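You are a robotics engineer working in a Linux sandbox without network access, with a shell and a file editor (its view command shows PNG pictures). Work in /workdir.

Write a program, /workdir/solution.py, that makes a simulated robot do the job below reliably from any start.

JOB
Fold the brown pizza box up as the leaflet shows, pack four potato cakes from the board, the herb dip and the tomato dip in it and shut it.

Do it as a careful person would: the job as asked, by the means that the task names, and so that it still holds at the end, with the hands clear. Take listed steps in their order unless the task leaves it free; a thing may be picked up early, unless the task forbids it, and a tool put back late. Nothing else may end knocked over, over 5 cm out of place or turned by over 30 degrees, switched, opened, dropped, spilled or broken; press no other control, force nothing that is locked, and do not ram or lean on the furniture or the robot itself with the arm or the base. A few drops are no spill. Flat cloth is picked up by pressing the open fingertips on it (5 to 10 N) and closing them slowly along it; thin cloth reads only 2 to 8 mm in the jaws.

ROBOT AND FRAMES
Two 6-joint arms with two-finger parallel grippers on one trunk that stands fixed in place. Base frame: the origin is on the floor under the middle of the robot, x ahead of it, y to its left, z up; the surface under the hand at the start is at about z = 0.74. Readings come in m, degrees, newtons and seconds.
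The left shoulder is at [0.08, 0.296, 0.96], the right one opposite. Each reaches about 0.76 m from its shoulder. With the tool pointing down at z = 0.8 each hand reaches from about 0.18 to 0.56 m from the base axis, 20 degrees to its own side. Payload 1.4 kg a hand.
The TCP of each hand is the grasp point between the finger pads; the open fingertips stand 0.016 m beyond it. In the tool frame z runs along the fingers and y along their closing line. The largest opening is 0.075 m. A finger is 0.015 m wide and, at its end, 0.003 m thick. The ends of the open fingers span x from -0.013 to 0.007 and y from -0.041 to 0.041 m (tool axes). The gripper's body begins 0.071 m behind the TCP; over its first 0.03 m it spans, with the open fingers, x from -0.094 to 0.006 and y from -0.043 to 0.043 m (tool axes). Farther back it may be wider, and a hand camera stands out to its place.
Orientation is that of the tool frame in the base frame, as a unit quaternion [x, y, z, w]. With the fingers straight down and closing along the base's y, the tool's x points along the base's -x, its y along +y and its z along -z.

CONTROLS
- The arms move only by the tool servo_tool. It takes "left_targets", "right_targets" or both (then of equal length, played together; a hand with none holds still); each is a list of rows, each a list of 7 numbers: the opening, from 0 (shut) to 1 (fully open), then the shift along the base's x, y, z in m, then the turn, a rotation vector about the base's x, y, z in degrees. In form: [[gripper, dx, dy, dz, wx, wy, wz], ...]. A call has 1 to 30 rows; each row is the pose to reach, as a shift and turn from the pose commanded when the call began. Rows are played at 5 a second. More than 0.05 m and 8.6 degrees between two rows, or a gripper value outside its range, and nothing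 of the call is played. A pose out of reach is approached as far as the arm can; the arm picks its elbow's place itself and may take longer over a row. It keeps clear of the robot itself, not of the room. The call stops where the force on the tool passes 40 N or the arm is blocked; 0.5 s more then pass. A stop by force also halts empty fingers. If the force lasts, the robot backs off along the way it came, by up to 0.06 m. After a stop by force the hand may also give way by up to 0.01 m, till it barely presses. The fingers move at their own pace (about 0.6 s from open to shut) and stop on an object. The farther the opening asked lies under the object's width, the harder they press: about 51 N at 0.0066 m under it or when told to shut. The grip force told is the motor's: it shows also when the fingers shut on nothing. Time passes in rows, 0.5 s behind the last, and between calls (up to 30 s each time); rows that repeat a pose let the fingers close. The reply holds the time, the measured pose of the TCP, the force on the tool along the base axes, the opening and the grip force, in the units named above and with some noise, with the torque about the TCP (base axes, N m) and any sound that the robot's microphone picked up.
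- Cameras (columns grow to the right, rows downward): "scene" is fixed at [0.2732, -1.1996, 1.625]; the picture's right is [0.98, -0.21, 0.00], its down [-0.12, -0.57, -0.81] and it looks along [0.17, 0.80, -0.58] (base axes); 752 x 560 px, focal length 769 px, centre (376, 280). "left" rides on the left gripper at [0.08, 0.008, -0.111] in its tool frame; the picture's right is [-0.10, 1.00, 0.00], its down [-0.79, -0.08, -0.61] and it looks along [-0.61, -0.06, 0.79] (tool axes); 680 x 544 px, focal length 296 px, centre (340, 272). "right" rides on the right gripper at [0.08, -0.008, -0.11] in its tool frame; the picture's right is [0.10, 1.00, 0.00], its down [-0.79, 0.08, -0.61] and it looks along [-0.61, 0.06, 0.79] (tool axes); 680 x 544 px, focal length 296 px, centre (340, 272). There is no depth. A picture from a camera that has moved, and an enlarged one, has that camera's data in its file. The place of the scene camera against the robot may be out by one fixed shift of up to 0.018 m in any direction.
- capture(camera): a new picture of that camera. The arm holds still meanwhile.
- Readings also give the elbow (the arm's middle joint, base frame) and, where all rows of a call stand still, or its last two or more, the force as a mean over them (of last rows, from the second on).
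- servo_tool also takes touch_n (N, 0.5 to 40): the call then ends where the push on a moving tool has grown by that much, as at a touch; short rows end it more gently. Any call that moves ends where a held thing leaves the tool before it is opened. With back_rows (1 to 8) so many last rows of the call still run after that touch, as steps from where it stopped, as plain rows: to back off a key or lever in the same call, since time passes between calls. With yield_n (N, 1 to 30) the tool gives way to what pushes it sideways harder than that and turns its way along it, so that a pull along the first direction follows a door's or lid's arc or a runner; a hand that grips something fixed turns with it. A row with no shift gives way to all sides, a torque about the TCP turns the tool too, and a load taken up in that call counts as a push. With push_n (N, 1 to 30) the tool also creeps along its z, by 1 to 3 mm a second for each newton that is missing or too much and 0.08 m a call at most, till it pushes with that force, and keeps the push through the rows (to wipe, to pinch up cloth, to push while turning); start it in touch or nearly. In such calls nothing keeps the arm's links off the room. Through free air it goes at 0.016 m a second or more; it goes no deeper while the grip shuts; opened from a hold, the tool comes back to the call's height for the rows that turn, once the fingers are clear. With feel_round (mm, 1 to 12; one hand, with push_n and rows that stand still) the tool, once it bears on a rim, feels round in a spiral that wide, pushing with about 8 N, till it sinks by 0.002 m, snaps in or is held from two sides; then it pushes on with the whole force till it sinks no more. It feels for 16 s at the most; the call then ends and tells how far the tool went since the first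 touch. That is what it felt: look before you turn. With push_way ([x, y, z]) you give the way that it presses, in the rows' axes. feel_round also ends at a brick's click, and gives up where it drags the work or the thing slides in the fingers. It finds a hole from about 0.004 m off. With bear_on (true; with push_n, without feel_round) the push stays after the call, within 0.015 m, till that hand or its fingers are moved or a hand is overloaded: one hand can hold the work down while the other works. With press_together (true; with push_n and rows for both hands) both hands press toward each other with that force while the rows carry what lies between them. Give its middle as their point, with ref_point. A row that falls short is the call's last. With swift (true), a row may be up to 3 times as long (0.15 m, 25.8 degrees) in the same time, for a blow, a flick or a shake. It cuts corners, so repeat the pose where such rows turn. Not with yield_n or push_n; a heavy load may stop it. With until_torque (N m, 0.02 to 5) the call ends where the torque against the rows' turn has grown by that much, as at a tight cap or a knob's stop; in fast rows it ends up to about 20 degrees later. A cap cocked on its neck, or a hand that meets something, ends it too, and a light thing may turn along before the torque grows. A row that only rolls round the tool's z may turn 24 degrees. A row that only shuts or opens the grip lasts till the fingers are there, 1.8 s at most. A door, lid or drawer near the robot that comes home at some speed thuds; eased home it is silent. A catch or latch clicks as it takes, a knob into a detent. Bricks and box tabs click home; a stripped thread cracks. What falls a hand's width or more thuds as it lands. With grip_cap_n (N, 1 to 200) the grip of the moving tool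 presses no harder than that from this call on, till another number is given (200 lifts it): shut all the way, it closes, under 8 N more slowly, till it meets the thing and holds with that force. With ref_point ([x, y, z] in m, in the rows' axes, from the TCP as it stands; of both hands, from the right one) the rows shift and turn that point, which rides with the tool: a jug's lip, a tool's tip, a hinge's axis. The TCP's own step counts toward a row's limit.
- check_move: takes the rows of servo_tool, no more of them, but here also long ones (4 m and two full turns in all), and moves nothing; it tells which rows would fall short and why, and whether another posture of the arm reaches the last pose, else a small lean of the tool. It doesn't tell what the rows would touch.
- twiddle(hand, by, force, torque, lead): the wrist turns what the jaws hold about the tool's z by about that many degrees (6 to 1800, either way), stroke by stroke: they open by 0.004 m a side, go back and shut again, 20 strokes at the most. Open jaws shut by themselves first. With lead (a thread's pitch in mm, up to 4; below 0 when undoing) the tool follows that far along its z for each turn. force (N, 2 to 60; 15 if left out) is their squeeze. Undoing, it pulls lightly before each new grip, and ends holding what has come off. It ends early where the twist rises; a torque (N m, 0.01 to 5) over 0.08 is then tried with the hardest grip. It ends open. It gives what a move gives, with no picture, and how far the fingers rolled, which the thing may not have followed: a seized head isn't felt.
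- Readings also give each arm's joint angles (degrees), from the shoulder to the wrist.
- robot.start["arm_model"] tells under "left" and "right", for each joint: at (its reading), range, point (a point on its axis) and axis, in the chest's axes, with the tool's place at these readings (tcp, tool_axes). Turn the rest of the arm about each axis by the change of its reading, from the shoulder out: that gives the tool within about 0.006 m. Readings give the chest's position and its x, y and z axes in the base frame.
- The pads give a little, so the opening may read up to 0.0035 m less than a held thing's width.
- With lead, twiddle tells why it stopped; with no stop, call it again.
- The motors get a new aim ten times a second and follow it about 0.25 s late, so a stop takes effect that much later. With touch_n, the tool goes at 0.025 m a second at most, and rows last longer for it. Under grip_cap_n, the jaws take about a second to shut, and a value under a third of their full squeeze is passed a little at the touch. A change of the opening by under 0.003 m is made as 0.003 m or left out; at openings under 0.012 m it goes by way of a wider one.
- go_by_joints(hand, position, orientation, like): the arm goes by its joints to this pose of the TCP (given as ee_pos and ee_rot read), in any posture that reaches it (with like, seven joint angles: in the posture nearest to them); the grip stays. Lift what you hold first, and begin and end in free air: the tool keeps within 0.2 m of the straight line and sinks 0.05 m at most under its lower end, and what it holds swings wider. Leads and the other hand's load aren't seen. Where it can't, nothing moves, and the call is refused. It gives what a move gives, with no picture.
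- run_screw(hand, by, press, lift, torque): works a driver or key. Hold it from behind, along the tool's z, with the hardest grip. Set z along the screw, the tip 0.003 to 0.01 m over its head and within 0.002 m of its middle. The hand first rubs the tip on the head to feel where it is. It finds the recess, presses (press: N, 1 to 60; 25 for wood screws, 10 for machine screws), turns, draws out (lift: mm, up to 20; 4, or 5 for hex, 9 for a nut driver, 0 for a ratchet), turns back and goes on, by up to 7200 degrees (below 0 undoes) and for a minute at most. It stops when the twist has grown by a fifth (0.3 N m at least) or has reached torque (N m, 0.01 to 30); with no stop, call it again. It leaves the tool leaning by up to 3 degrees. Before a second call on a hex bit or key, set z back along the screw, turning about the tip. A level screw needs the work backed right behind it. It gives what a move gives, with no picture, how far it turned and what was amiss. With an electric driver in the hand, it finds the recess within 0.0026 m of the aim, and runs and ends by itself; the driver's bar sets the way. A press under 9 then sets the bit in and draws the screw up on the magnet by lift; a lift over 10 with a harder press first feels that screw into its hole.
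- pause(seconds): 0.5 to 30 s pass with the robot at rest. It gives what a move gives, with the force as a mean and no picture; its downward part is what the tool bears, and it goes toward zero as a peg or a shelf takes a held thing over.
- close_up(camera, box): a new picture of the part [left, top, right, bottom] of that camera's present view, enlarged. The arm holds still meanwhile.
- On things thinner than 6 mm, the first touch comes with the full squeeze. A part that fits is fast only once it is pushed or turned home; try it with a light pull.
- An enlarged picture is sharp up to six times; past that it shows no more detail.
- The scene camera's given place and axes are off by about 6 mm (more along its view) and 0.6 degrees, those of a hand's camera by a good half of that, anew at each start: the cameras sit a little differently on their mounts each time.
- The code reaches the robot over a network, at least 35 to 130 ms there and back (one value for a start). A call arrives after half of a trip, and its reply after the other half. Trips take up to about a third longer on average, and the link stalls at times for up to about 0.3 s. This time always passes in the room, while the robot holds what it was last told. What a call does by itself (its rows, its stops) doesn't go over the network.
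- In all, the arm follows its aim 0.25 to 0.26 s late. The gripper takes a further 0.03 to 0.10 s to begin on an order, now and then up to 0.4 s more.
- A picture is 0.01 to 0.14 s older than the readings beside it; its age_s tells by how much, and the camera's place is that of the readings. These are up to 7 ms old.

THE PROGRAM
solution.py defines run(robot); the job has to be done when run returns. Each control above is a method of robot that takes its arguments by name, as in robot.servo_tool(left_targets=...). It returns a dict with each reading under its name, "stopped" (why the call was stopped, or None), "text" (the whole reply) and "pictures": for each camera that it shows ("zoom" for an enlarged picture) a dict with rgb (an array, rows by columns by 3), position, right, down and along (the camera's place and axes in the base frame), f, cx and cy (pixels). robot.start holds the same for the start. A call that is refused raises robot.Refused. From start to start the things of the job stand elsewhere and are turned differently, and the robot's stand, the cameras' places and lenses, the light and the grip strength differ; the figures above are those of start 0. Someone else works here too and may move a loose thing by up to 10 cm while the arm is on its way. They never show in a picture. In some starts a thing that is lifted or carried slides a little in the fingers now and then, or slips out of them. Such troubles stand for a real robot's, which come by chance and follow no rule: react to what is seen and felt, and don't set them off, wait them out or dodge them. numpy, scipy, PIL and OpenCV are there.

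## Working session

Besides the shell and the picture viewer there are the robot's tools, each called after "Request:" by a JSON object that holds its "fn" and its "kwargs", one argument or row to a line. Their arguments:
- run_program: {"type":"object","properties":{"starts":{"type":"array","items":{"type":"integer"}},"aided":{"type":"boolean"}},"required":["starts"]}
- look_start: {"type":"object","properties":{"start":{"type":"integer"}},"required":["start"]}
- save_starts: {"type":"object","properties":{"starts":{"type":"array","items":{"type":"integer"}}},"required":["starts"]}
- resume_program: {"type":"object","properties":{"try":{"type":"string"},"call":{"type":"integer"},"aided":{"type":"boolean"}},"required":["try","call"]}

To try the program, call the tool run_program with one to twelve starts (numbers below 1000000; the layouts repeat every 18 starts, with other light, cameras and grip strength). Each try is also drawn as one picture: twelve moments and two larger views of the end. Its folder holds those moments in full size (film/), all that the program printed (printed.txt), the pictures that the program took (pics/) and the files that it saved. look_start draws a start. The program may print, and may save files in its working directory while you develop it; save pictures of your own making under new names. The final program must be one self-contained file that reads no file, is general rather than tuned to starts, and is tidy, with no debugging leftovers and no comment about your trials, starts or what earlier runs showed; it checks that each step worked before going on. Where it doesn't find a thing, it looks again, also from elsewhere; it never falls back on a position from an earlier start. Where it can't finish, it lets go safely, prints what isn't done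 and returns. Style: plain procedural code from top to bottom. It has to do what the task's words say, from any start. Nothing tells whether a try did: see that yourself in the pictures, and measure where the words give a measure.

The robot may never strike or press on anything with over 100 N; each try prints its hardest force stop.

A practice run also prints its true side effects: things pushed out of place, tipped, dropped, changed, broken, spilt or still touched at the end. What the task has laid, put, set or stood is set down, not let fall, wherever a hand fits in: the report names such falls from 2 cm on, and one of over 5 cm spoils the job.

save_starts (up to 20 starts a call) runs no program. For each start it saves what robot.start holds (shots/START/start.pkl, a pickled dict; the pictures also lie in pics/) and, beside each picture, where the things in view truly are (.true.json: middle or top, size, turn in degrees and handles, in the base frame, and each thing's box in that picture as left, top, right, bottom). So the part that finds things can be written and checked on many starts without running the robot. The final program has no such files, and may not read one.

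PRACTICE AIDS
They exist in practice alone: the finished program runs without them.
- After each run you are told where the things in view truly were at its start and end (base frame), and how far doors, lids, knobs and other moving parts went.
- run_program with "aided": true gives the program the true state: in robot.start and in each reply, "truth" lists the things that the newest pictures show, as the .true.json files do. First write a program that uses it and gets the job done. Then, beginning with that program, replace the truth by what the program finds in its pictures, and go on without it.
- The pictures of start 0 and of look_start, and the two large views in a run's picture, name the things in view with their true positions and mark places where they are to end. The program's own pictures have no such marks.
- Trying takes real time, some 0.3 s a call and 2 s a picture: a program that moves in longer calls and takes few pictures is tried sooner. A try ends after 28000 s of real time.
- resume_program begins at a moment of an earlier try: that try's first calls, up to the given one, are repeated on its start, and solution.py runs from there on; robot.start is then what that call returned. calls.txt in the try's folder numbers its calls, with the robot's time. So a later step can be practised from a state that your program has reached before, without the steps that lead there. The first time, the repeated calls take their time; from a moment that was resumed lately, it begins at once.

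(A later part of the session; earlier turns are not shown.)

```bash
cd /workdir; cat see.py
```

```text
# ---------------------------------------------------------------- the box as a set of hinged panels

def both_halves(half):
    return half + [(-x, y) for x, y in half[::-1]]


def mirrored(outline, sx=-1, sy=1):
    return [(sx * x, sy * y) for x, y in outline[::sx * sy]]


HALF = .0015
SIDE = [(.0965, -.0985), (.1476, -.0985), (.1476, .0995), (.0965, .0995)]
EAR = [(.100, -.1585), (.136, -.1585), (.146, -.139), (.146, -.098), (.100, -.098)]
WING = [(.092, .161), (.1003, .1627), (.108, .168), (.120, .182), (.135, .208), (.135, .324), (.092, .341)]
# Name: (panel it hangs on, a point of its crease, the way it points when flat, outline). The box's +x is its near side, +y its lid.
PANELS = {
    'base': (None, (0, 0), (0, 0), both_halves([(.0965, -.1015), (.0965, .1015)])),
    'near side': ('base', (.0965, 0), (1, 0), SIDE),
    'far side': ('base', (-.0965, 0), (-1, 0), mirrored(SIDE)),
    'near front ear': ('near side', (0, -.0982), (0, -1), EAR),
    'far front ear': ('far side', (0, -.0982), (0, -1), mirrored(EAR)),
    'near back ear': ('near side', (0, .0982), (0, 1), mirrored(EAR, 1, -1)),
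    'far back ear': ('far side', (0, .0982), (0, 1), mirrored(EAR, -1, -1)),
    'front wall': ('base', (0, -.1015), (0, -1), both_halves([(.098, -.1525), (.098, -.1015)])),
    'wall top': ('front wall', (0, -.1525), (0, -1), both_halves([(.0945, -.1594), (.0945, -.1525)])),
    'inner wall': ('wall top', (0, -.1594), (0, -1), both_halves([(.0915, -.2096), (.0945, -.1594)])),
    'back wall': ('base', (0, .1015), (0, 1), both_halves([(.0965, .1015), (.0965, .155)])),
    'lid': ('back wall', (0, .155), (0, 1), both_halves([(.092, .155), (.092, .347)])),
    'near wing': ('lid', (.092, 0), (1, 0), WING),
    'far wing': ('lid', (-.092, 0), (-1, 0), mirrored(WING)),
    'flap': ('lid', (0, .347), (0, 1), both_halves([(.087, .347), (.075, .390)])),
}
NAMES = list(PANELS)
CORNERS = [np.array([(x, y, z) for x, y in PANELS[n][3] for z in (-HALF, HALF)]) for n in NAMES]


def outline_samples():
    """Points along all panels' edges: panel number, place and outward direction."""
    rows = []
    for i, name in enumerate(NAMES):
        outline = np.array(PANELS[name][3])
        for a, b in zip(outline, np.roll(outline, -1, 0)):
            length = np.linalg.norm(b - a)
            t, count = (b - a) / length, int((length - .004) / .005) + 1
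            for s in (np.arange(count) - (count - 1) / 2) * .005 + length / 2:
                x, y = a + t * s
                on_tab = y < -.209 and .032 < abs(x) < .074
                if length > .008 and not on_tab:
                    rows.append([i, x, y, 0, t[1], -t[0], 0])
    rows = np.array(rows)
    return rows[:, 0].astype(int), rows[:, 1:4], rows[:, 4:7]


SAMPLE_PANEL, SAMPLE_AT, SAMPLE_OUT = outline_samples()


def new_box(x, y, yaw, angles=None):
    return Bag(c=np.array([x, y, TABLE]), yaw=yaw, B=rot(UP, yaw), angle=dict(angles or dict.fromkeys(NAMES[1:], 0)))


def panel_frames(box):
    frames = {'base': (box.B, box.c + UP * HALF)}
    for name in NAMES[1:]:
        parent, pivot, out, _ = PANELS[name]
        Q, pivot, (R, t) = rot([out[1], -out[0], 0], box.angle[name]), np.r_[pivot, 0], frames[parent]
        frames[name] = R @ Q, t + R @ (pivot - Q @ pivot)
    return np.array([R for R, t in frames.values()]), np.array([t for R, t in frames.values()])


def panel_corners(box):
    return [corners @ R.T + t for corners, R, t in zip(CORNERS, *panel_frames(box))]


# ---------------------------------------------------------------- pictures

GRID = .004
MAP_X, MAP_Y = np.arange(.08, .8, GRID), np.arange(-.85, .5, GRID)
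FINGER = np.array([(x, y, z) for x, back, z in ((.012, .008, .022), (-.012, .008, .022), (.012, .028, -.06), (-.05, .028, -.06)) for y in (-.004, back)])
PALM = np.array([(x, y * side, z) for x, y, z in ((.008, .046, -.068), (-.05, .046, -.068), (.008, .04, -.14)) for side in (-1, 1)])


def camera_pose(view, model, mount):
    a = W.arm[view.camera]
    p, R = forward(model, view.q)[:2]
    return p + R @ (a.camera_p + mount[:3]), R @ Rot.from_rotvec(mount[3:]).as_matrix() @ a.camera_R


def project(view, points):
    d = (points - view.p) @ view.R
    return view.centre + view.f * d[..., :2] / np.maximum(d[..., 2:], .02)


def on_plane(view, pixel, z):
    ray = view.R @ np.r_[(pixel - view.centre) / view.f, 1]
    return view.p + ray * (z - view.p[2]) / ray[2]


def fill(shape, polygons):
    mask = np.zeros(shape, np.uint8)
    for points in polygons:
        cv2.fillConvexPoly(mask, cv2.convexHull(np.round((points - .5) * 16).astype(np.int32)), 1, shift=4)
    return mask


def sample(image, pixels):
    return map_coordinates(image, [pixels[..., 1] - .5, pixels[..., 0] - .5], order=1)


def picture_pose(picture):
    return np.array(picture['position']), Rot.from_matrix(np.column_stack([picture['right'], picture['down'], picture['along']])).as_matrix()


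def take_view(camera):
    """A new picture, with its camera's pose as well as that is known and a mask of what the gripper leaves free."""
    picture = W.robot.capture(camera=camera)['pictures'][camera]
    view = Bag(camera=camera, rgb=picture['rgb'], f=picture['f'], centre=np.array([picture['cx'], picture['cy']]))
    view.p, view.R = picture_pose(picture)
    view.free = np.ones(view.rgb.shape[:2], np.float32)
    if camera in HANDS:
        a = W.arm[camera]
        R = view.R @ a.camera_R.T
        p = view.p - R @ a.camera_p
        view.q = inverse(a.told, p, R, read_joints(camera), slack=10)[0] - .08 * a.slip
        gripper = [PALM] + [(FINGER + [0, width(camera) / 2, 0]) * [1, side, 1] for side in (-1, 1)]
        view.free -= fill(view.free.shape, [project(view, points @ R.T + p) for points in gripper])
        view.p, view.R = camera_pose(view, a.true, a.mount)
    return view


def from_above(view, image, z=TABLE, xs=MAP_X, ys=MAP_Y):
    points = np.stack(np.meshgrid(xs, ys, [z], indexing='ij'), -1)[:, :, 0]
    return sample(image, project(view, points)) * ((points - view.p) @ view.R[:, 2] > .05)


def table_colour(views):
    """Gains that make the table grey: it is the coolest large patch of the work area."""
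    colours = np.vstack([np.stack([from_above(v, v.rgb[..., k] * v.free)[MAP_X > .36] for k in range(3)], -1).reshape(-1, 3) for v in views])
    colours = colours[(colours.min(1) > 70) & (colours.max(1) < 250)]
    warmth = (colours[:, 0] - colours[:, 2]) / colours.sum(1)
    grey = np.median(colours[abs(warmth - np.percentile(warmth, 15)) < .01], 0)
    return (grey.mean() / grey).astype(np.float32)


def develop(view):
    """Add the view's warmth, and its evidence for card: 1 card, -1 something else, 0 unknown."""
    rgb = view.rgb.astype(np.float32)
    rgb[..., 0] = np.maximum(rgb[..., 0], (rgb[..., 0] > 247) * (1.8 * rgb[..., 1] - .8 * rgb[..., 2]))  # red burns out first on bright card
    rgb = cv2.GaussianBlur(rgb, (0, 0), .8) * W.gain[view.camera]
    view.light = rgb.mean(-1)
    view.warmth = (rgb[..., 0] - rgb[..., 2]) / (3 * view.light + 20)
    view.green = (rgb[..., 1] - (rgb[..., 0] + rgb[..., 2]) / 2) / (3 * view.light + 20)
    view.card = np.clip((view.warmth - .1) / .025, -1, 1) * np.clip((view.light - 15) / 30, 0, 1) * view.free
    view.card[view.warmth > .3] = 0
    return view


# ---------------------------------------------------------------- fitting the box to pictures

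def search(views, box, distance, turns):
    """The pose near the given one at which the box's shadow, cast from the cameras, covers the most card."""
    best, half, reach = (-np.inf, box), 125, int(distance / GRID)
    centre = (box.c[:2] - [MAP_X[0], MAP_Y[0]]) / GRID
    maps = [cv2.warpAffine(from_above(v, v.card), np.array([[1, 0, half + reach - centre[1]], [0, 1, half + reach - centre[0]]]),
                           (2 * (half + reach) + 1,) * 2) for v in views]
    for turn in turns:
        corners, score = panel_corners(new_box(*box.c[:2], box.yaw + turn, box.angle)), 0
        for view, evidence in zip(views, maps):
            cast = [view.p + (P - view.p) * (view.p[2] - TABLE) / np.maximum(view.p[2] - P[:, 2:], .03) for P in corners]
            shadow = fill((2 * half + 1,) * 2, [(P - box.c)[:, 1::-1] / GRID + half + .5 for P in cast])
            score = score + cv2.matchTemplate(evidence, shadow.astype(np.float32), cv2.TM_CCORR)
        shifts = (np.moveaxis(np.indices(score.shape), 0, -1) - reach) * GRID
        score = score - 1000 * np.linalg.norm(shifts, axis=-1) - abs(turn)
        k = np.unravel_index(score.argmax(), score.shape)
        if score[k] > best[0]:
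            best = score[k], new_box(*(box.c[:2] + shifts[k]), box.yaw + turn, box.angle)
    return best[1]


def silhouette(view, box):
    return fill(view.free.shape, [project(view, P) for P in panel_corners(box)])


def find_edges(view, box, reach):
    """Pair points of the model's silhouette with the nearest edge of the card in the picture."""
    R, t = (v[SAMPLE_PANEL] for v in panel_frames(box))
    P, out, face = (R @ SAMPLE_AT[..., None])[..., 0] + t, (R @ SAMPLE_OUT[..., None])[..., 0], R[:, :, 2]
    middle = project(view, P)
    along = project(view, P + 1e-4 * np.cross(face, out)) - middle
    normal = along[:, ::-1] * [1, -1] / (np.linalg.norm(along, axis=1, keepdims=True) + 1e-12)
    normal *= np.sign(((project(view, P + 1e-4 * out) - middle) * normal).sum(1))[:, None]
    side = np.sign(((project(view, P + 1e-4 * face) - middle) * normal).sum(1)) * HALF
    pixel, depth = project(view, P + face * side[:, None]), (P - view.p) @ view.R[:, 2]
    mask, usable = silhouette(view, box), depth > .05
    for gap in (2 + .002 * view.f / np.maximum(depth, .05), 3 + .005 * view.f / np.maximum(depth, .05)):
        beyond = pixel + normal * gap[:, None]
        usable &= (sample(mask, beyond) == 0) & (sample(view.free, beyond) == 1)
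    i = np.flatnonzero(usable & (sample(view.free, pixel - 4 * normal) == 1))
    steps = np.arange(-reach - 4, reach + 4.1, .5)
    line = pixel[i, None] + normal[i, None] * steps[:, None]
    warmth, free = sample(view.warmth, line), sample(view.free, line)
    inside, outside, slope = warmth[:, :-16], warmth[:, 16:], warmth[:, 6:-10] - warmth[:, 10:-6]
    fits = (inside > .1) & (outside < .11) & (inside - outside > .04) & (free[:, 16:] == 1)
    score = np.where(fits, slope, 0) / (1 + (steps[8:-8] / reach) ** 2)
    k, r = score[:, 1:-1].argmax(1) + 1, np.arange(len(i))
    a, b, c = slope[r, k - 1], slope[r, k], slope[r, k + 1]
    found = steps[8:-8][k] + .25 * np.clip((a - c) / np.minimum(a - 2 * b + c, -1e-6), -2, 2)
    good = score[r, k] > .015
    j = i[good]
    return Bag(panel=SAMPLE_PANEL[j], at=SAMPLE_AT[j] + np.outer(side[j], UP), normal=normal[j], pixel=pixel[j] + normal[j] * found[good, None], tried=SAMPLE_PANEL[i])


def fit(views, box, camera_spread, box_spread, reaches):
    """Adjust the box's pose and crease angles and the cameras, each within its spread, till the silhouettes lie on the card's edges."""
    def varied(x):
        moved = [Bag(**{**vars(v), 'p': v.p + y[:3], 'R': Rot.from_rotvec(y[3:]).as_matrix() @ v.R}) for v, y in zip(views, x[17:].reshape(-1, 6))]
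        return moved, new_box(*(box.c[:2] + x[:2]), box.yaw + x[2], {n: box.angle[n] + d for n, d in zip(NAMES[1:], x[3:])})

    def misses(x):
        moved, trial = varied(x)
        R, t = panel_frames(trial)
        return np.concatenate([((project(v, (R[e.panel] @ e.at[..., None])[..., 0] + t[e.panel]) - e.pixel) * e.normal).sum(1) for v, e in zip(moved, edges)])

    spread = np.r_[box_spread, np.tile(np.repeat(camera_spread, 3), len(views))]
    basis = np.diag(spread)[:, spread > 0]
    u = np.zeros(basis.shape[1])
    for reach in reaches:
        moved, trial = varied(basis @ u)
        edges = [find_edges(v, trial, reach) for v in moved]
        e = misses(basis @ u)
        J = np.column_stack([(misses(basis @ u + 1e-4 * b) - e) / 1e-4 for b in basis.T])
        step = np.zeros(len(u))
        for width_px in np.geomspace(reach, reach / 4, 6):
            weight = 1 / (1 + ((e + J @ step) / width_px) ** 2) ** 2 / 2
            information = J.T @ (J * weight[:, None]) + np.eye(len(u))
            step = -np.linalg.solve(information, J.T @ (weight * e) + u)
        u += step
    moved, trial = varied(basis @ u)
    return Bag(views=moved, box=trial, covariance=basis @ np.linalg.inv(information) @ basis.T, edges=edges,
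               tried=np.concatenate([e.tried for e in edges]), hits=np.concatenate([e.panel for e in edges])[abs(misses(basis @ u)) < 1.5])


def reshaped(box, angles):
    return new_box(*box.c[:2], box.yaw, {**box.angle, **angles})


def scan_angle(views, box, name):
    """The box with the angle of this crease at which its silhouettes cover the most card; the lid takes the back wall along."""
    shapes = [{'back wall': min(a, 86), 'lid': max(0, a - 86)} for a in range(0, 184, 4)] if name == 'lid' else [{name: a} for a in range(-4, 125, 4)]
    return max((reshaped(box, shape) for shape in shapes),
               key=lambda trial: sum(v.card[silhouette(v, trial) > 0].sum() for v in views) - 2 * abs(trial.angle[name] - box.angle[name]))


def fit_box(views, box, worked, distance, turn):
    """The box near the given state, of which the worked creases' angles are only guessed. If it fits badly, the raised ones are doubted too."""
    def refined(start, loose):
        found = fit(views, start, [.0012, .004], np.r_[.01, .01, 3, [15 if name in loose else 2 for name in NAMES[1:]]], (14, 7, 4, 2.5))
        found.loose, found.share = loose, len(found.hits) / max(1, len(found.tried))
        found.merit = 2 * len(found.hits) - len(found.tried) - sum(abs(found.box.angle[name] - box.angle[name]) for name in loose) / 20
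        return found

    placed = search(views, scan_angle(views, box, 'lid') if 'lid' in worked else box, distance, np.arange(-turn, turn + 1, 3))
    best = refined(placed, [*worked, *['back wall'] * ('lid' in worked)])
    for name in [*worked, *(n for n in NAMES[1:] if n not in worked and box.angle[n] > 8)]:
        if name in worked or .3 < best.share < .77:
            scanned = scan_angle(views, best.box if best.share > .77 else reshaped(placed, {n: best.box.angle[n] for n in best.loose}), name)
            other = max((refined(reshaped(scanned, {name: scanned.angle[name] + d}), [*{*best.loose, name}]) for d in (0, -12, 12)), key=lambda f: f.merit)
            best = other if other.merit > best.merit + 30 * (name not in worked) else best
    best.sure = len(best.hits) > 60 and best.share > .7 and all(sum(best.hits == i) + 4 >= .35 * sum(best.tried == i) for i in map(NAMES.index, worked))
    best.angles = {name: best.box.angle[name] for name in best.loose if best.sure}
    return best


# ---------------------------------------------------------------- the table's edge and the food

FINE_X, FINE_Y = np.arange(.15, .8, .002), np.arange(-.45, .5, .002)


def table_edge(views):
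    grey = sum(from_above(v, (abs(v.warmth) < .03) * (v.light > 60) * v.free) for v in views)
    other = sum(from_above(v, (v.warmth > .04) * (v.card < 0) * v.free) for v in views)
    share = ((grey - other) / (grey + other + 1))[:, (MAP_Y > -.7) & (MAP_Y < .3)].mean(1)
    return MAP_X[np.argmax(np.cumsum(-share)[MAP_X < .45])] + GRID


def find_food(view, floor, least_steep=.6):
    """The cakes and dips in the view, taken to stand at this height; a dip is a coloured ring round a white label."""
    r = np.hypot(*np.mgrid[-17:18, -17:18]) * .002
    band = lambda inner, outer: ((r >= inner) & (r < outer)) / ((r >= inner) & (r < outer)).sum()
    disc, ring, found = band(0, .026) - .5 * band(.028, .033), band(.018, .023) - band(0, .014), []
    for kind, colour, height, shape in (('cake', (view.warmth > .24) & (view.green > -.07), .014, disc), ('tomato dip', view.green < -.07, .026, ring),
                                        ('herb dip', (view.green > .05) & (view.warmth > -.03), .026, ring)):
        score = cv2.filter2D(from_above(view, colour * view.free, floor + height, FINE_X, FINE_Y), -1, shape)
        while score.max() > .55:
            i, j = np.unravel_index(score.argmax(), score.shape)
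            near = np.hypot(FINE_X[:, None] - FINE_X[i], FINE_Y - FINE_Y[j]) < .035
            weight = np.maximum(score - .9 * score[i, j], 0) * near
            at = np.array([weight.sum(1) @ FINE_X / weight.sum(), weight.sum(0) @ FINE_Y / weight.sum(), floor])
            steep = unit(view.p - at)[2]
            if steep > least_steep:
                found.append(Bag(kind=kind, at=at, worth=score[i, j] * steep))
            score[near] = 0
    return found


def merge_food(found):
    kept = []
    for item in sorted(found, key=lambda f: -f.worth):
        if all(np.linalg.norm(item.at[:2] - k.at[:2]) > .035 for k in kept):
            kept.append(item)
    return kept


# ---------------------------------------------------------------- calibrating the arms on the flat blank

def camera_from_blank(view, box):
    """Where the camera truly stood against the flat blank, with the covariance of that."""
    seen = search([view], box, .06, np.arange(-12, 13, 3))
    Q = box.B @ seen.B.T
    view = Bag(**{**vars(view), 'p': box.c + Q @ (view.p - seen.c), 'R': Q @ view.R})
    return fit([view], box, [.03, .1], np.zeros(17), (24, 16, 8, 4, 2.5))


def calibrate(views, box):
    """Find each arm's errors and its camera's mount, and the blank's pose, from views of the flat blank."""
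    def misses(u):
        x = u * spread
        Q, centre, out = rot(UP, x[-1]), box.c + np.r_[x[-3:-1], 0], []
        arms = {h: (corrected(W.arm[h].told, y[:11]), y[11:]) for h, y in zip(HANDS, x[:-3].reshape(2, -1))}
        for f in fits:
            p, R = camera_pose(f.view, *arms[f.view.camera])
            out.append(f.whiten @ np.r_[Q.T @ (p - centre) + box.c - f.view.p, rotvec(Q.T @ R @ f.view.R.T)])
        return np.r_[np.ravel(out), u - usual / spread]

    fits = [f for f in (camera_from_blank(v, box) for v in views) if len(f.hits) > max(60, .6 * len(f.tried))]
    for f in fits:
        f.view = f.views[0]
        f.whiten = np.linalg.inv(np.linalg.cholesky(f.covariance[17:, 17:] / 2 + np.diag([.0007] * 3 + [.003] * 3) ** 2))
    spread = np.r_[np.tile([1.5] * 6 + [.009, .005, .003, .006, .008] + [.003] * 3 + [.006] * 3, 2), .05, .05, 10]
    usual = np.r_[np.tile([0, .8] + [0] * 6 + [.002, 0, -.012] + [0] * 6, 2), 0, 0, 0]
    u = usual / spread
    for limit in (12, 6, np.inf):
        if min(sum(f.view.camera == h for f in fits) for h in HANDS) < 5:
            return None
        u = least_squares(misses, u, loss='soft_l1', f_scale=1.5, max_nfev=12).x
        off = np.linalg.norm(misses(u)[:-len(u)].reshape(-1, 6), axis=1)
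        fits = [f for f, e in zip(fits, off) if e < limit]
    x = u * spread
    for h, y in zip(HANDS, x[:-3].reshape(2, -1)):
        a = W.arm[h]
        a.true, a.mount = corrected(a.told, y[:11]), y[11:]
        a.p, a.R = forward(a.true, a.q)[:2]
        print('cal', h[0], y[:6].round(1), (y[6:9] * 1000).round(), np.degrees(y[9:11]).round(1), (y[11:14] * 1000).round(1), len(fits), off.mean().round(1))  #DEV
    for view in views:
        view.p, view.R = camera_pose(view, W.arm[view.camera].true, W.arm[view.camera].mount)
    return new_box(*(box.c[:2] + x[-3:-1]), box.yaw + x[-1])
```

```bash
cd /workdir; cat look.py fold.py
```

```text
# ---------------------------------------------------------------- looking round

DOWN = tool(-UP, np.array([0, 1., 0]))
PARKED = {'left': np.array([.3, .36, .94]), 'right': np.array([.24, -.55, .94])}
# Fingertip x, y, z, then the bearing that the fingers lean towards, their lean and the hand's roll.
SURVEY = {
    'left': [(.42, .15, .86, -90, 20, 0), (.34, -.05, .86, -45, 40, -45), (.3, -.12, .88, -90, 40, 45), (.38, -.15, .88, 0, 40, -45),
             (.34, -.05, .86, 0, 40, -135), (.42, -.08, .88, -90, 20, -135), (.34, 0, .87, -135, 40, -90), (.36, .1, .88, 0, 0, -70),
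             (.47, .1, .88, -20, 10, 0), (.42, .12, .86, -45, 40, -45)],
    'right': [(.38, -.5, .86, 90, 20, -45), (.38, -.5, .88, 45, 40, 45), (.4, -.4, .86, -45, 30, 90), (.3, -.15, .9, -45, 40, 135), (.4, -.2, .87, 0, 0, 70),
              (.38, -.35, .86, 180, 20, 0), (.4, -.3, .86, 0, 30, -45), (.32, -.08, .86, 0, 0, -45), (.38, -.2, .87, 90, 35, -90)]}


def posture(bearing, tilt, roll):
    return rot(np.cross(rot(UP, bearing)[:, 0], UP), tilt) @ rot(UP, roll) @ DOWN


def on_box(x, y, z=0):
    return W.box.c + W.box.B @ [x, y, z]


def upright(h, point, roll=0, easy=.44):
    """The hand rolled so far from the arm's own direction, and upright unless it has to lean forward to reach the point."""
    offset = (point - W.arm[h].foot)[:2]
    return posture(heading(offset), np.clip((np.linalg.norm(offset) - easy) / .0035, 0, 38), heading(offset) + roll)


def rise(h, height):
    """Lift the hand till both fingertips are this far above the table, leaning it outward if the wrist needs that."""
    a = W.arm[h]
    lowest = min((a.p + a.R @ tip(a.g, finger))[2] for finger in (-1, 1))
    if lowest < TABLE + height - .005:
        goal = a.p + a.R @ tip() + UP * (TABLE + height - lowest)
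        turns = (rot(np.cross(goal - a.foot, UP), outward) @ a.R for outward in range(0, 60, 4))
        move(h, way(goal, next((R for R in turns if room(h, goal, R) > 1), a.R), push=0 * UP))


def park(h):
    if np.linalg.norm(W.arm[h].p - PARKED[h]) > .05:
        rise(h, .1)
        travel(h, PARKED[h], posture(0, 0, -50 if h == 'right' else 0), 0)


def look_down(h, over, facing, height=.13):
    """A view from about above this point, the camera facing that way."""
    foot = W.arm[h].foot * [1, 1, 0]
    offset = (over + facing * .08 - foot) * [1, 1, 0]
    point = foot + unit(offset) * np.clip(np.linalg.norm(offset), .22, .52) + UP * (TABLE + height)
    rise(h, .08)
    travel(h, point, upright(h, point, np.clip(wrap(heading(facing) - heading(offset)), -108, 108), .42), 0)
    return develop(take_view(h))


def observe(y=0, worked=(), h='right', far=False):
    """Look at the box from two sides, about this far along it, and update its pose and the worked creases' angles."""
    for distance, turn, height in ((.04, 9, .13), (.15, 39, .15), (.15, 39, .13), (.2, 60, .18))[far:]:
        way_on = 1 if y > .1 or h == 'left' else -1
        stations = [(on_box(0, y - .12 * way_on), W.box.B[:, 1] * way_on), (on_box(.09, y), -W.box.B[:, 0])]
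        stations.sort(key=lambda station: station[1] @ W.arm[h].R[:, 0])
        found = fit_box([look_down(h, *station, height) for station in stations], W.box, worked, distance, turn)
        W.box = reshaped(found.box, {**W.box.angle, **found.angles})
        seen(found, found.angles)  #DEV
        if found.sure:
            return
    raise Failed('the box is not seen in the shape it should have')


def survey():
    """Look at the flat blank from all round: this calibrates the arms and finds the blank and the table's edge."""
    for attempt in range(3):
        views = []
        for h in HANDS:
            park(h)
        before = take_view('scene')
        for h in HANDS:
            for x, y, z, *turn in SURVEY[h]:
                travel(h, np.array([x, y, z]), posture(*turn), 0)
                views.append(take_view(h))
            park(h)
        after = take_view('scene')
        W.gain = {camera: table_colour([v for v in views + [after] if v.camera == camera]) for camera in (*HANDS, 'scene')}
        rough = search([develop(v) for v in views], new_box(.47, -.2, 180), .2, np.arange(-75, 76, 5))
        first, last = (search([develop(v)], rough, .14, np.arange(-30, 31, 2)) for v in (before, after))
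        undisturbed = np.linalg.norm(first.c - last.c) < .009 and abs(first.yaw - last.yaw) < 3
        W.box = calibrate(views, rough) if undisturbed else None
        if W.box:
            W.edge = table_edge(views)
            return
    raise Failed('the flat box is not found')


# ---------------------------------------------------------------- moving the box about

def reach_over(h, point, R, opening, ref=None, height=.085):
    a = W.arm[h]
    if np.linalg.norm(a.p - point) > .1 or a.R[:, 1] @ R[:, 1] < .8:
        rise(h, min(.1, point[2] + height - TABLE))
        travel(h, point + UP * height, R, opening / .075, ref)


def let_go():
    for h in HANDS[::-1] * 3:
        if W.arm[h].p[2] < TABLE + .11:
            with suppress(Hitch):
                trim(h, 0)
                move(h, way(g=min(1, width(h) / .075 + .3), push=0 * UP, n=4))
                rise(h, .12)


def try_to(step, *args):
    """Carry out a step; after a hitch, free the hands so that it can be tried anew."""
    try:
        step(*args)
        return True
    except Hitch as hitch:
        print('HITCH', step.__name__, str(hitch)[:150])  #DEV
        let_go()
        return False


def radius(h, point):
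    return np.linalg.norm((point - W.arm[h].foot)[:2])


def drag(start, end, press=8):
    """Press the shut fingertips on the card and draw it along."""
    h = min(HANDS, key=lambda h: max(radius(h, start), radius(h, end)) + .08 * (h == 'left'))
    park(HANDS[h == 'left'])
    R = upright(h, max(start, end, key=lambda p: radius(h, p)))
    reach_over(h, start, R, 0)
    move(h, way(start + UP * .015, R, 0), way(n=1), way(start + UP * .003, n=2), way(push=-press * UP, n=3))
    landed = fingertip(h)
    move(h, way(end + UP * .003, push=-press * UP + .4 * press * unit(end - start), step=.012), way(n=2))
    end = end + (end - start - fingertip(h) + landed) * [1, 1, 0]
    move(h, way(end + UP * .003, n=2), way(n=2), way(push=0 * UP, n=3), way(end + UP * .08))
    if h == 'left':
        park(h)


def swing(goal):
    """Turn the flat blank by drawing the end that is farther off to its place; the other end stays about where it is."""
    def path(spot):
        return on_box(*spot), goal.c + goal.B @ [*spot, 0]

    front, lid = (abs(np.subtract(*path((0, y)))[0]) for y in (-.15, .35))
    spots = [(.075, -.13), (0, -.13), (-.075, -.13)] if front > lid else [(.115, .3), (.06, .372), (0, .372), (-.06, .372), (-.115, .3)]
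    drag(*next((p for p in map(path, spots) if min(p[0][0], p[1][0]) > max(W.edge + .02, .28)), path(spots[-1])))


def carry(goal):
    """Take the box by its near side and slide it to the goal."""
    h, grip = 'right', np.array([.0965 + .03 / np.tan(np.radians(W.box.angle['near side'])), .02, .03])
    start, end = on_box(*grip), goal.c + goal.B @ grip
    R = easier(h, start, tool(-UP, W.box.B[:, 0]))
    reach_over(h, start, R, .05, height=.06)
    move(h, way(start + UP * .04, R, .6), way(start), way(n=1), way(g=0, n=6), grip_cap_n=35)
    move(h, way(start + UP * .004), way(end + UP * .004, goal.B @ W.box.B.T @ R, step=.015, turn=4), way(end, n=2))
    move(h, way(g=.5, n=3), way(end + UP * .05))


def place_box(x, y, along=0, slack=.015):
    goal = new_box(x, y, 181)
    park('left')
    for attempt in range(9):
        square = abs(wrap(goal.yaw - W.box.yaw)) < 4
        if square and np.linalg.norm(goal.c - W.box.c) < slack + .002 * attempt:
            return
        if W.box.angle['near side'] > 70:
            try_to(carry, goal)
        elif square:
            try_to(drag, on_box(0, .06), on_box(0, .06) + goal.c - W.box.c)
        else:
            try_to(swing, goal)
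        W.box = new_box(*goal.c[:2], goal.yaw, W.box.angle) if square or W.box.angle['near side'] > 70 else W.box
        observe(along, far=not square)
    raise Failed('the box cannot be brought to its working place')


# ---------------------------------------------------------------- creasing flaps

# Where along its crease a flap is worked, its length, and the hand's tilt for lifting it and for folding it over.
FLAPS = {'inner wall': (0, .0502, 48, 0), 'near side': (.04, .0511, 42, 33), 'far side': (.04, .0511, 55, 38),
         'near wing': (.25, .04, 42, 33), 'far wing': (.25, .04, 48, 38), 'flap': (0, .041, 48, 38)}


def hand_turn(out, roll, slant, tilt):
    """The hand astride a crease: closing across it, slanted along it, tilted about it with the fingers pointing out."""
    return rot(np.cross(out, UP), tilt) @ tool(-UP, roll * out) @ rot([0, 1, 0], -slant)


def best_roll(h, point, out, tilts):
    return max((1, -1), key=lambda roll: min(room(h, point, hand_turn(out, roll, 0, tilt)) for tilt in tilts))


def stance(name):
    """How the right hand stands to a flap, tilting no farther than the arm allows."""
    _, pivot, out, _ = PANELS[name]
    along, length, tilt, steep = FLAPS[name]
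    crease, out = on_box(pivot[0], pivot[1] + along), W.box.B @ [*out, 0]
    roll = best_roll('right', crease, out, (0, 25))
    if name == 'flap':
        crease = crease + hand_turn(out, roll, 0, 0)[:, 0] * .04
    most = lambda wish, inside: next((t for t in range(wish, 20, -2) if room('right', crease - out * inside, hand_turn(out, roll, 0, t)) > 4), 20)
    radial = unit((crease - W.arm['right'].foot) * [1, 1, 0]) @ out
    return Bag(crease=crease, out=out, roll=roll, length=length, angle=max(0, W.box.angle[name]), tilt=most(tilt, .012), steep=most(steep, .06),
               radial=radial, inward=-out * (1 - .3 * max(radial, 0)))


def lift_stroke(s, tilt, inside=.012, press=20):
    """One fingertip holds the card down inside the crease; the other catches the flap's edge, and the hand rocks back."""
    h, height = 'right', s.length * np.sin(np.radians(s.angle))

    def pose(tilt, w=None, **k):
        b = np.radians(max(tilt, 0))
        t = b + np.arcsin(min(1, (height + inside * np.sin(b)) / s.length))
        w = w or inside * np.cos(b) + s.length * np.cos(t - b)
        return way(s.crease + s.out * (shift - inside) + UP * .003, hand_turn(s.out, s.roll, 0, tilt), ref=tip(w / .075, -s.roll), **k)

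    shift = .002 * s.radial
    opening = min(.075, inside + s.length * np.cos(np.radians(s.angle)) + .012)
    start = pose(-2.5, opening)
    reach_over(h, start.at, start.R, opening, start.ref)
    move(h, way(start.at + UP * .01, start.R, opening / .075, ref=start.ref), way(n=3), pose(-2.5, opening, n=2), way(push=-press * UP, n=5), way(n=1),
         pose(-2.5, g=0, push=-press * UP + 3 * s.inward, lever=s.out * opening / 2, n=3), way(n=3), grip_cap_n=12)
    rp(f'close{tilt}', h)  #DEV
    move(h, *[pose(b, push=-np.interp(b, (24, 42), (press, 13)) * UP + np.interp(b, (24, 42), (3, 1)) * s.inward) for b in np.arange(0, tilt + 1, 3)], way(n=1))
    rp('rot', h)  #DEV
    p, R = true_pose(h)
    shift = (p + R @ tip(width(h) / .075, -s.roll) - s.crease) @ s.out + inside - .002
    end = pose(-2.5, opening)
    move(h, pose(tilt, opening, g=opening / .075, push=-4 * UP, n=4), way(end.at + UP * .012, push=0 * UP, ref=end.ref, n=2), way(end.at + UP * .02, end.R, ref=end.ref))


def straddle(s, inside, angle):
    """Tilt and opening of a hand whose inner fingertip stands inside the crease while its outer finger holds the flap at this angle."""
    t = np.radians(angle)
    if angle < 90 + s.steep:
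        b = np.radians(np.interp(angle, (55, 80 + s.steep), (3, s.steep)))
        return np.degrees(b), min(.075, (inside + s.length * np.cos(t)) * np.cos(b) + (s.length * np.sin(t) - .003) * np.sin(b) + .0015 * np.sin(t - b))
    b = np.radians(s.steep)
    r = np.interp(angle, (90 + s.steep, 170), (inside * np.sin(b) + .003 * np.cos(b), min(s.length - .009, inside - .01)))
    across, up = inside + r * np.cos(t) + .0015 * np.sin(t), r * np.sin(t) - .0015 * np.cos(t) - .003
    return np.degrees(np.arctan2(up, across)), np.hypot(across, up)


def fold_over(s, inside, goal):
    """With one fingertip pressed on the card inside the crease, draw the raised flap over to the goal and let it spring back."""
    def pose(tilt, w, lift=0, drawn=0, **k):
        point = s.crease + s.out * (shift - inside - drawn) + UP * (.003 + .003 * np.sin(np.radians(tilt)) + lift)
        return way(point, hand_turn(s.out, s.roll, 0, tilt), w / .075, ref=tip(w / .075, -s.roll), **k)

    h, shift, press = 'right', .005 * s.radial, 15 + 3 * max(s.radial, 0)
    start = pose(3, .075, .06)
    reach_over(h, start.at, start.R, .075, start.ref, .03)
    move(h, start, way(n=4), grip_cap_n=30)
    for attempt in range(3):
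        move(h, pose(3, .075, .008), way(n=2), pose(3, .075, n=2), pose(3, .075, push=-press * UP, n=4), way(n=1))
        p, R = true_pose(h)
        landed = (s.crease - p - R @ tip(1, -s.roll)) @ s.out
        if abs(landed - inside) < .003 or attempt == 2:
            break
        move(h, pose(3, .075, push=0 * UP, n=3), pose(3, .075, .01))
        shift += landed - inside
    drawn = lambda a: np.interp(a, (90, 150), (0, .006 * (s.radial < .5)))
    bending = [pose(*straddle(s, landed, a), drawn=drawn(a), push=-press * UP + np.interp(a, (s.angle, 110, 145, 170), (1.5, 4, 4, 2)) * s.inward)
               for a in np.arange(goal, s.angle, -5)[::-1]]
    easing = [pose(*straddle(s, landed, a), drawn=drawn(goal), push=-np.interp(a, (90, goal), (8, press)) * UP) for a in np.arange(goal - 10, 85, -10)]
    rp('pressed', h)  #DEV
    move(h, *bending[:-7])
    rp('half', h)  #DEV
    move(h, *bending[-7:], way(n=17), *easing)
    rp('eased', h)  #DEV
    move(h, pose(5, .075, drawn=drawn(goal), push=-5 * UP, n=2), pose(3, .075, .005, drawn(goal), push=0 * UP, n=2), pose(3, .075, .07, drawn(goal)))


def x_for(name, overhang=0):
    """Where the box's middle has to be for this crease to be in easy reach, and to overhang the table by no more than so much."""
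    return max(.385, W.edge + .055) if 'far' in name else max(.405, W.edge + .097 - overhang)


def raise_flap(name, y, goal, least):
    """Work a flap, with the box at this y, till it stays at the goal angle by itself."""
    is_side, along, folds, smooth = 'side' in name, {'inner wall': -.19, 'flap': .37}.get(name, .25 * ('wing' in name)), 0, True
    for attempt in range(14):
        if W.box.angle[name] >= goal or folds >= 3 and W.box.angle[name] >= least:
            return
        lifting = W.box.angle[name] < (40 if is_side else 55)
        place_box(x_for(name, 0 if lifting and name != 'flap' else .035), y, along, .015 if smooth else .006)
        s = stance(name)
        if lifting:
            smooth = try_to(lift_stroke, s, 15 if name == 'flap' and s.angle > 35 else s.tilt)
            W.box.angle[name] += 15
        else:
            inside = min(.057 if is_side else .052, .066 - s.length * np.cos(np.radians(s.angle)))
            smooth = try_to(fold_over, s, inside, (158 if is_side else 168) if inside > .037 else 137)
            W.box.angle[name], folds = goal, folds + 1
        observe(along, [name])
    if W.box.angle[name] < least:
        raise Failed(f'the {name} does not stay up')


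def bend_ear(name, goal=166):
    """Pinch the ear from above, swing it far in about its crease and bring it back to square."""
    h, side, end = 'right', (1 if 'near' in name else -1), (1 if 'back' in name else -1)
    B, begin, hinge = W.box.B, np.clip(W.box.angle[name], 0, 90), on_box(side * .0965, end * .0985, .036)
    leaning = B[:, 0] * side * .043 * np.cos(np.radians(W.box.angle[PANELS[name][0]]))

    def pose(turn, roll, shift=0, **k):
        Q = rot(UP * side * end, turn)
        return way(hinge + Q @ B @ [0, end * .043, 0] + shift, Q @ tool(-UP, roll * B[:, 0]), turn=8, **k)

    roll = max((1, -1), key=lambda r: min(room(h, pose(a, r).at, pose(a, r).R) for a in (begin, goal / 2, goal)))
    start = pose(begin, roll, leaning)
    reach_over(h, start.at, start.R, .035, start.ref, .05)
    move(h, way(start.at + UP * .04, start.R, .45), start, way(n=2), way(g=.1, n=2), pose(begin, roll, g=0, n=3), way(n=2), grip_cap_n=35)
    lever = lambda a: on_box(side * .0965, 0) - pose(a, roll).at
    move(h, *[pose(a, roll, push=-3.5 * UP, lever=lever(a)) for a in [*np.arange(goal, begin, -7.5)[::-1], *[goal] * 6]])
    rp('bent', h)  #DEV
    move(h, *[pose(a, roll, push=0 * UP) for a in np.linspace(goal, 90, 11)[1:]], way(g=.3, n=3), way(pose(90, roll).at + UP * .05))


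def fold_ear(name, y):
    for attempt in range(4):
        if W.box.angle[name] > 70:
            return
        place_box(x_for(name), y)
        try_to(bend_ear, name)
        W.box.angle[name] = 86
        observe(.11 if 'back' in name else -.11, [name])
    raise Failed(f'the {name} does not stay in')
```

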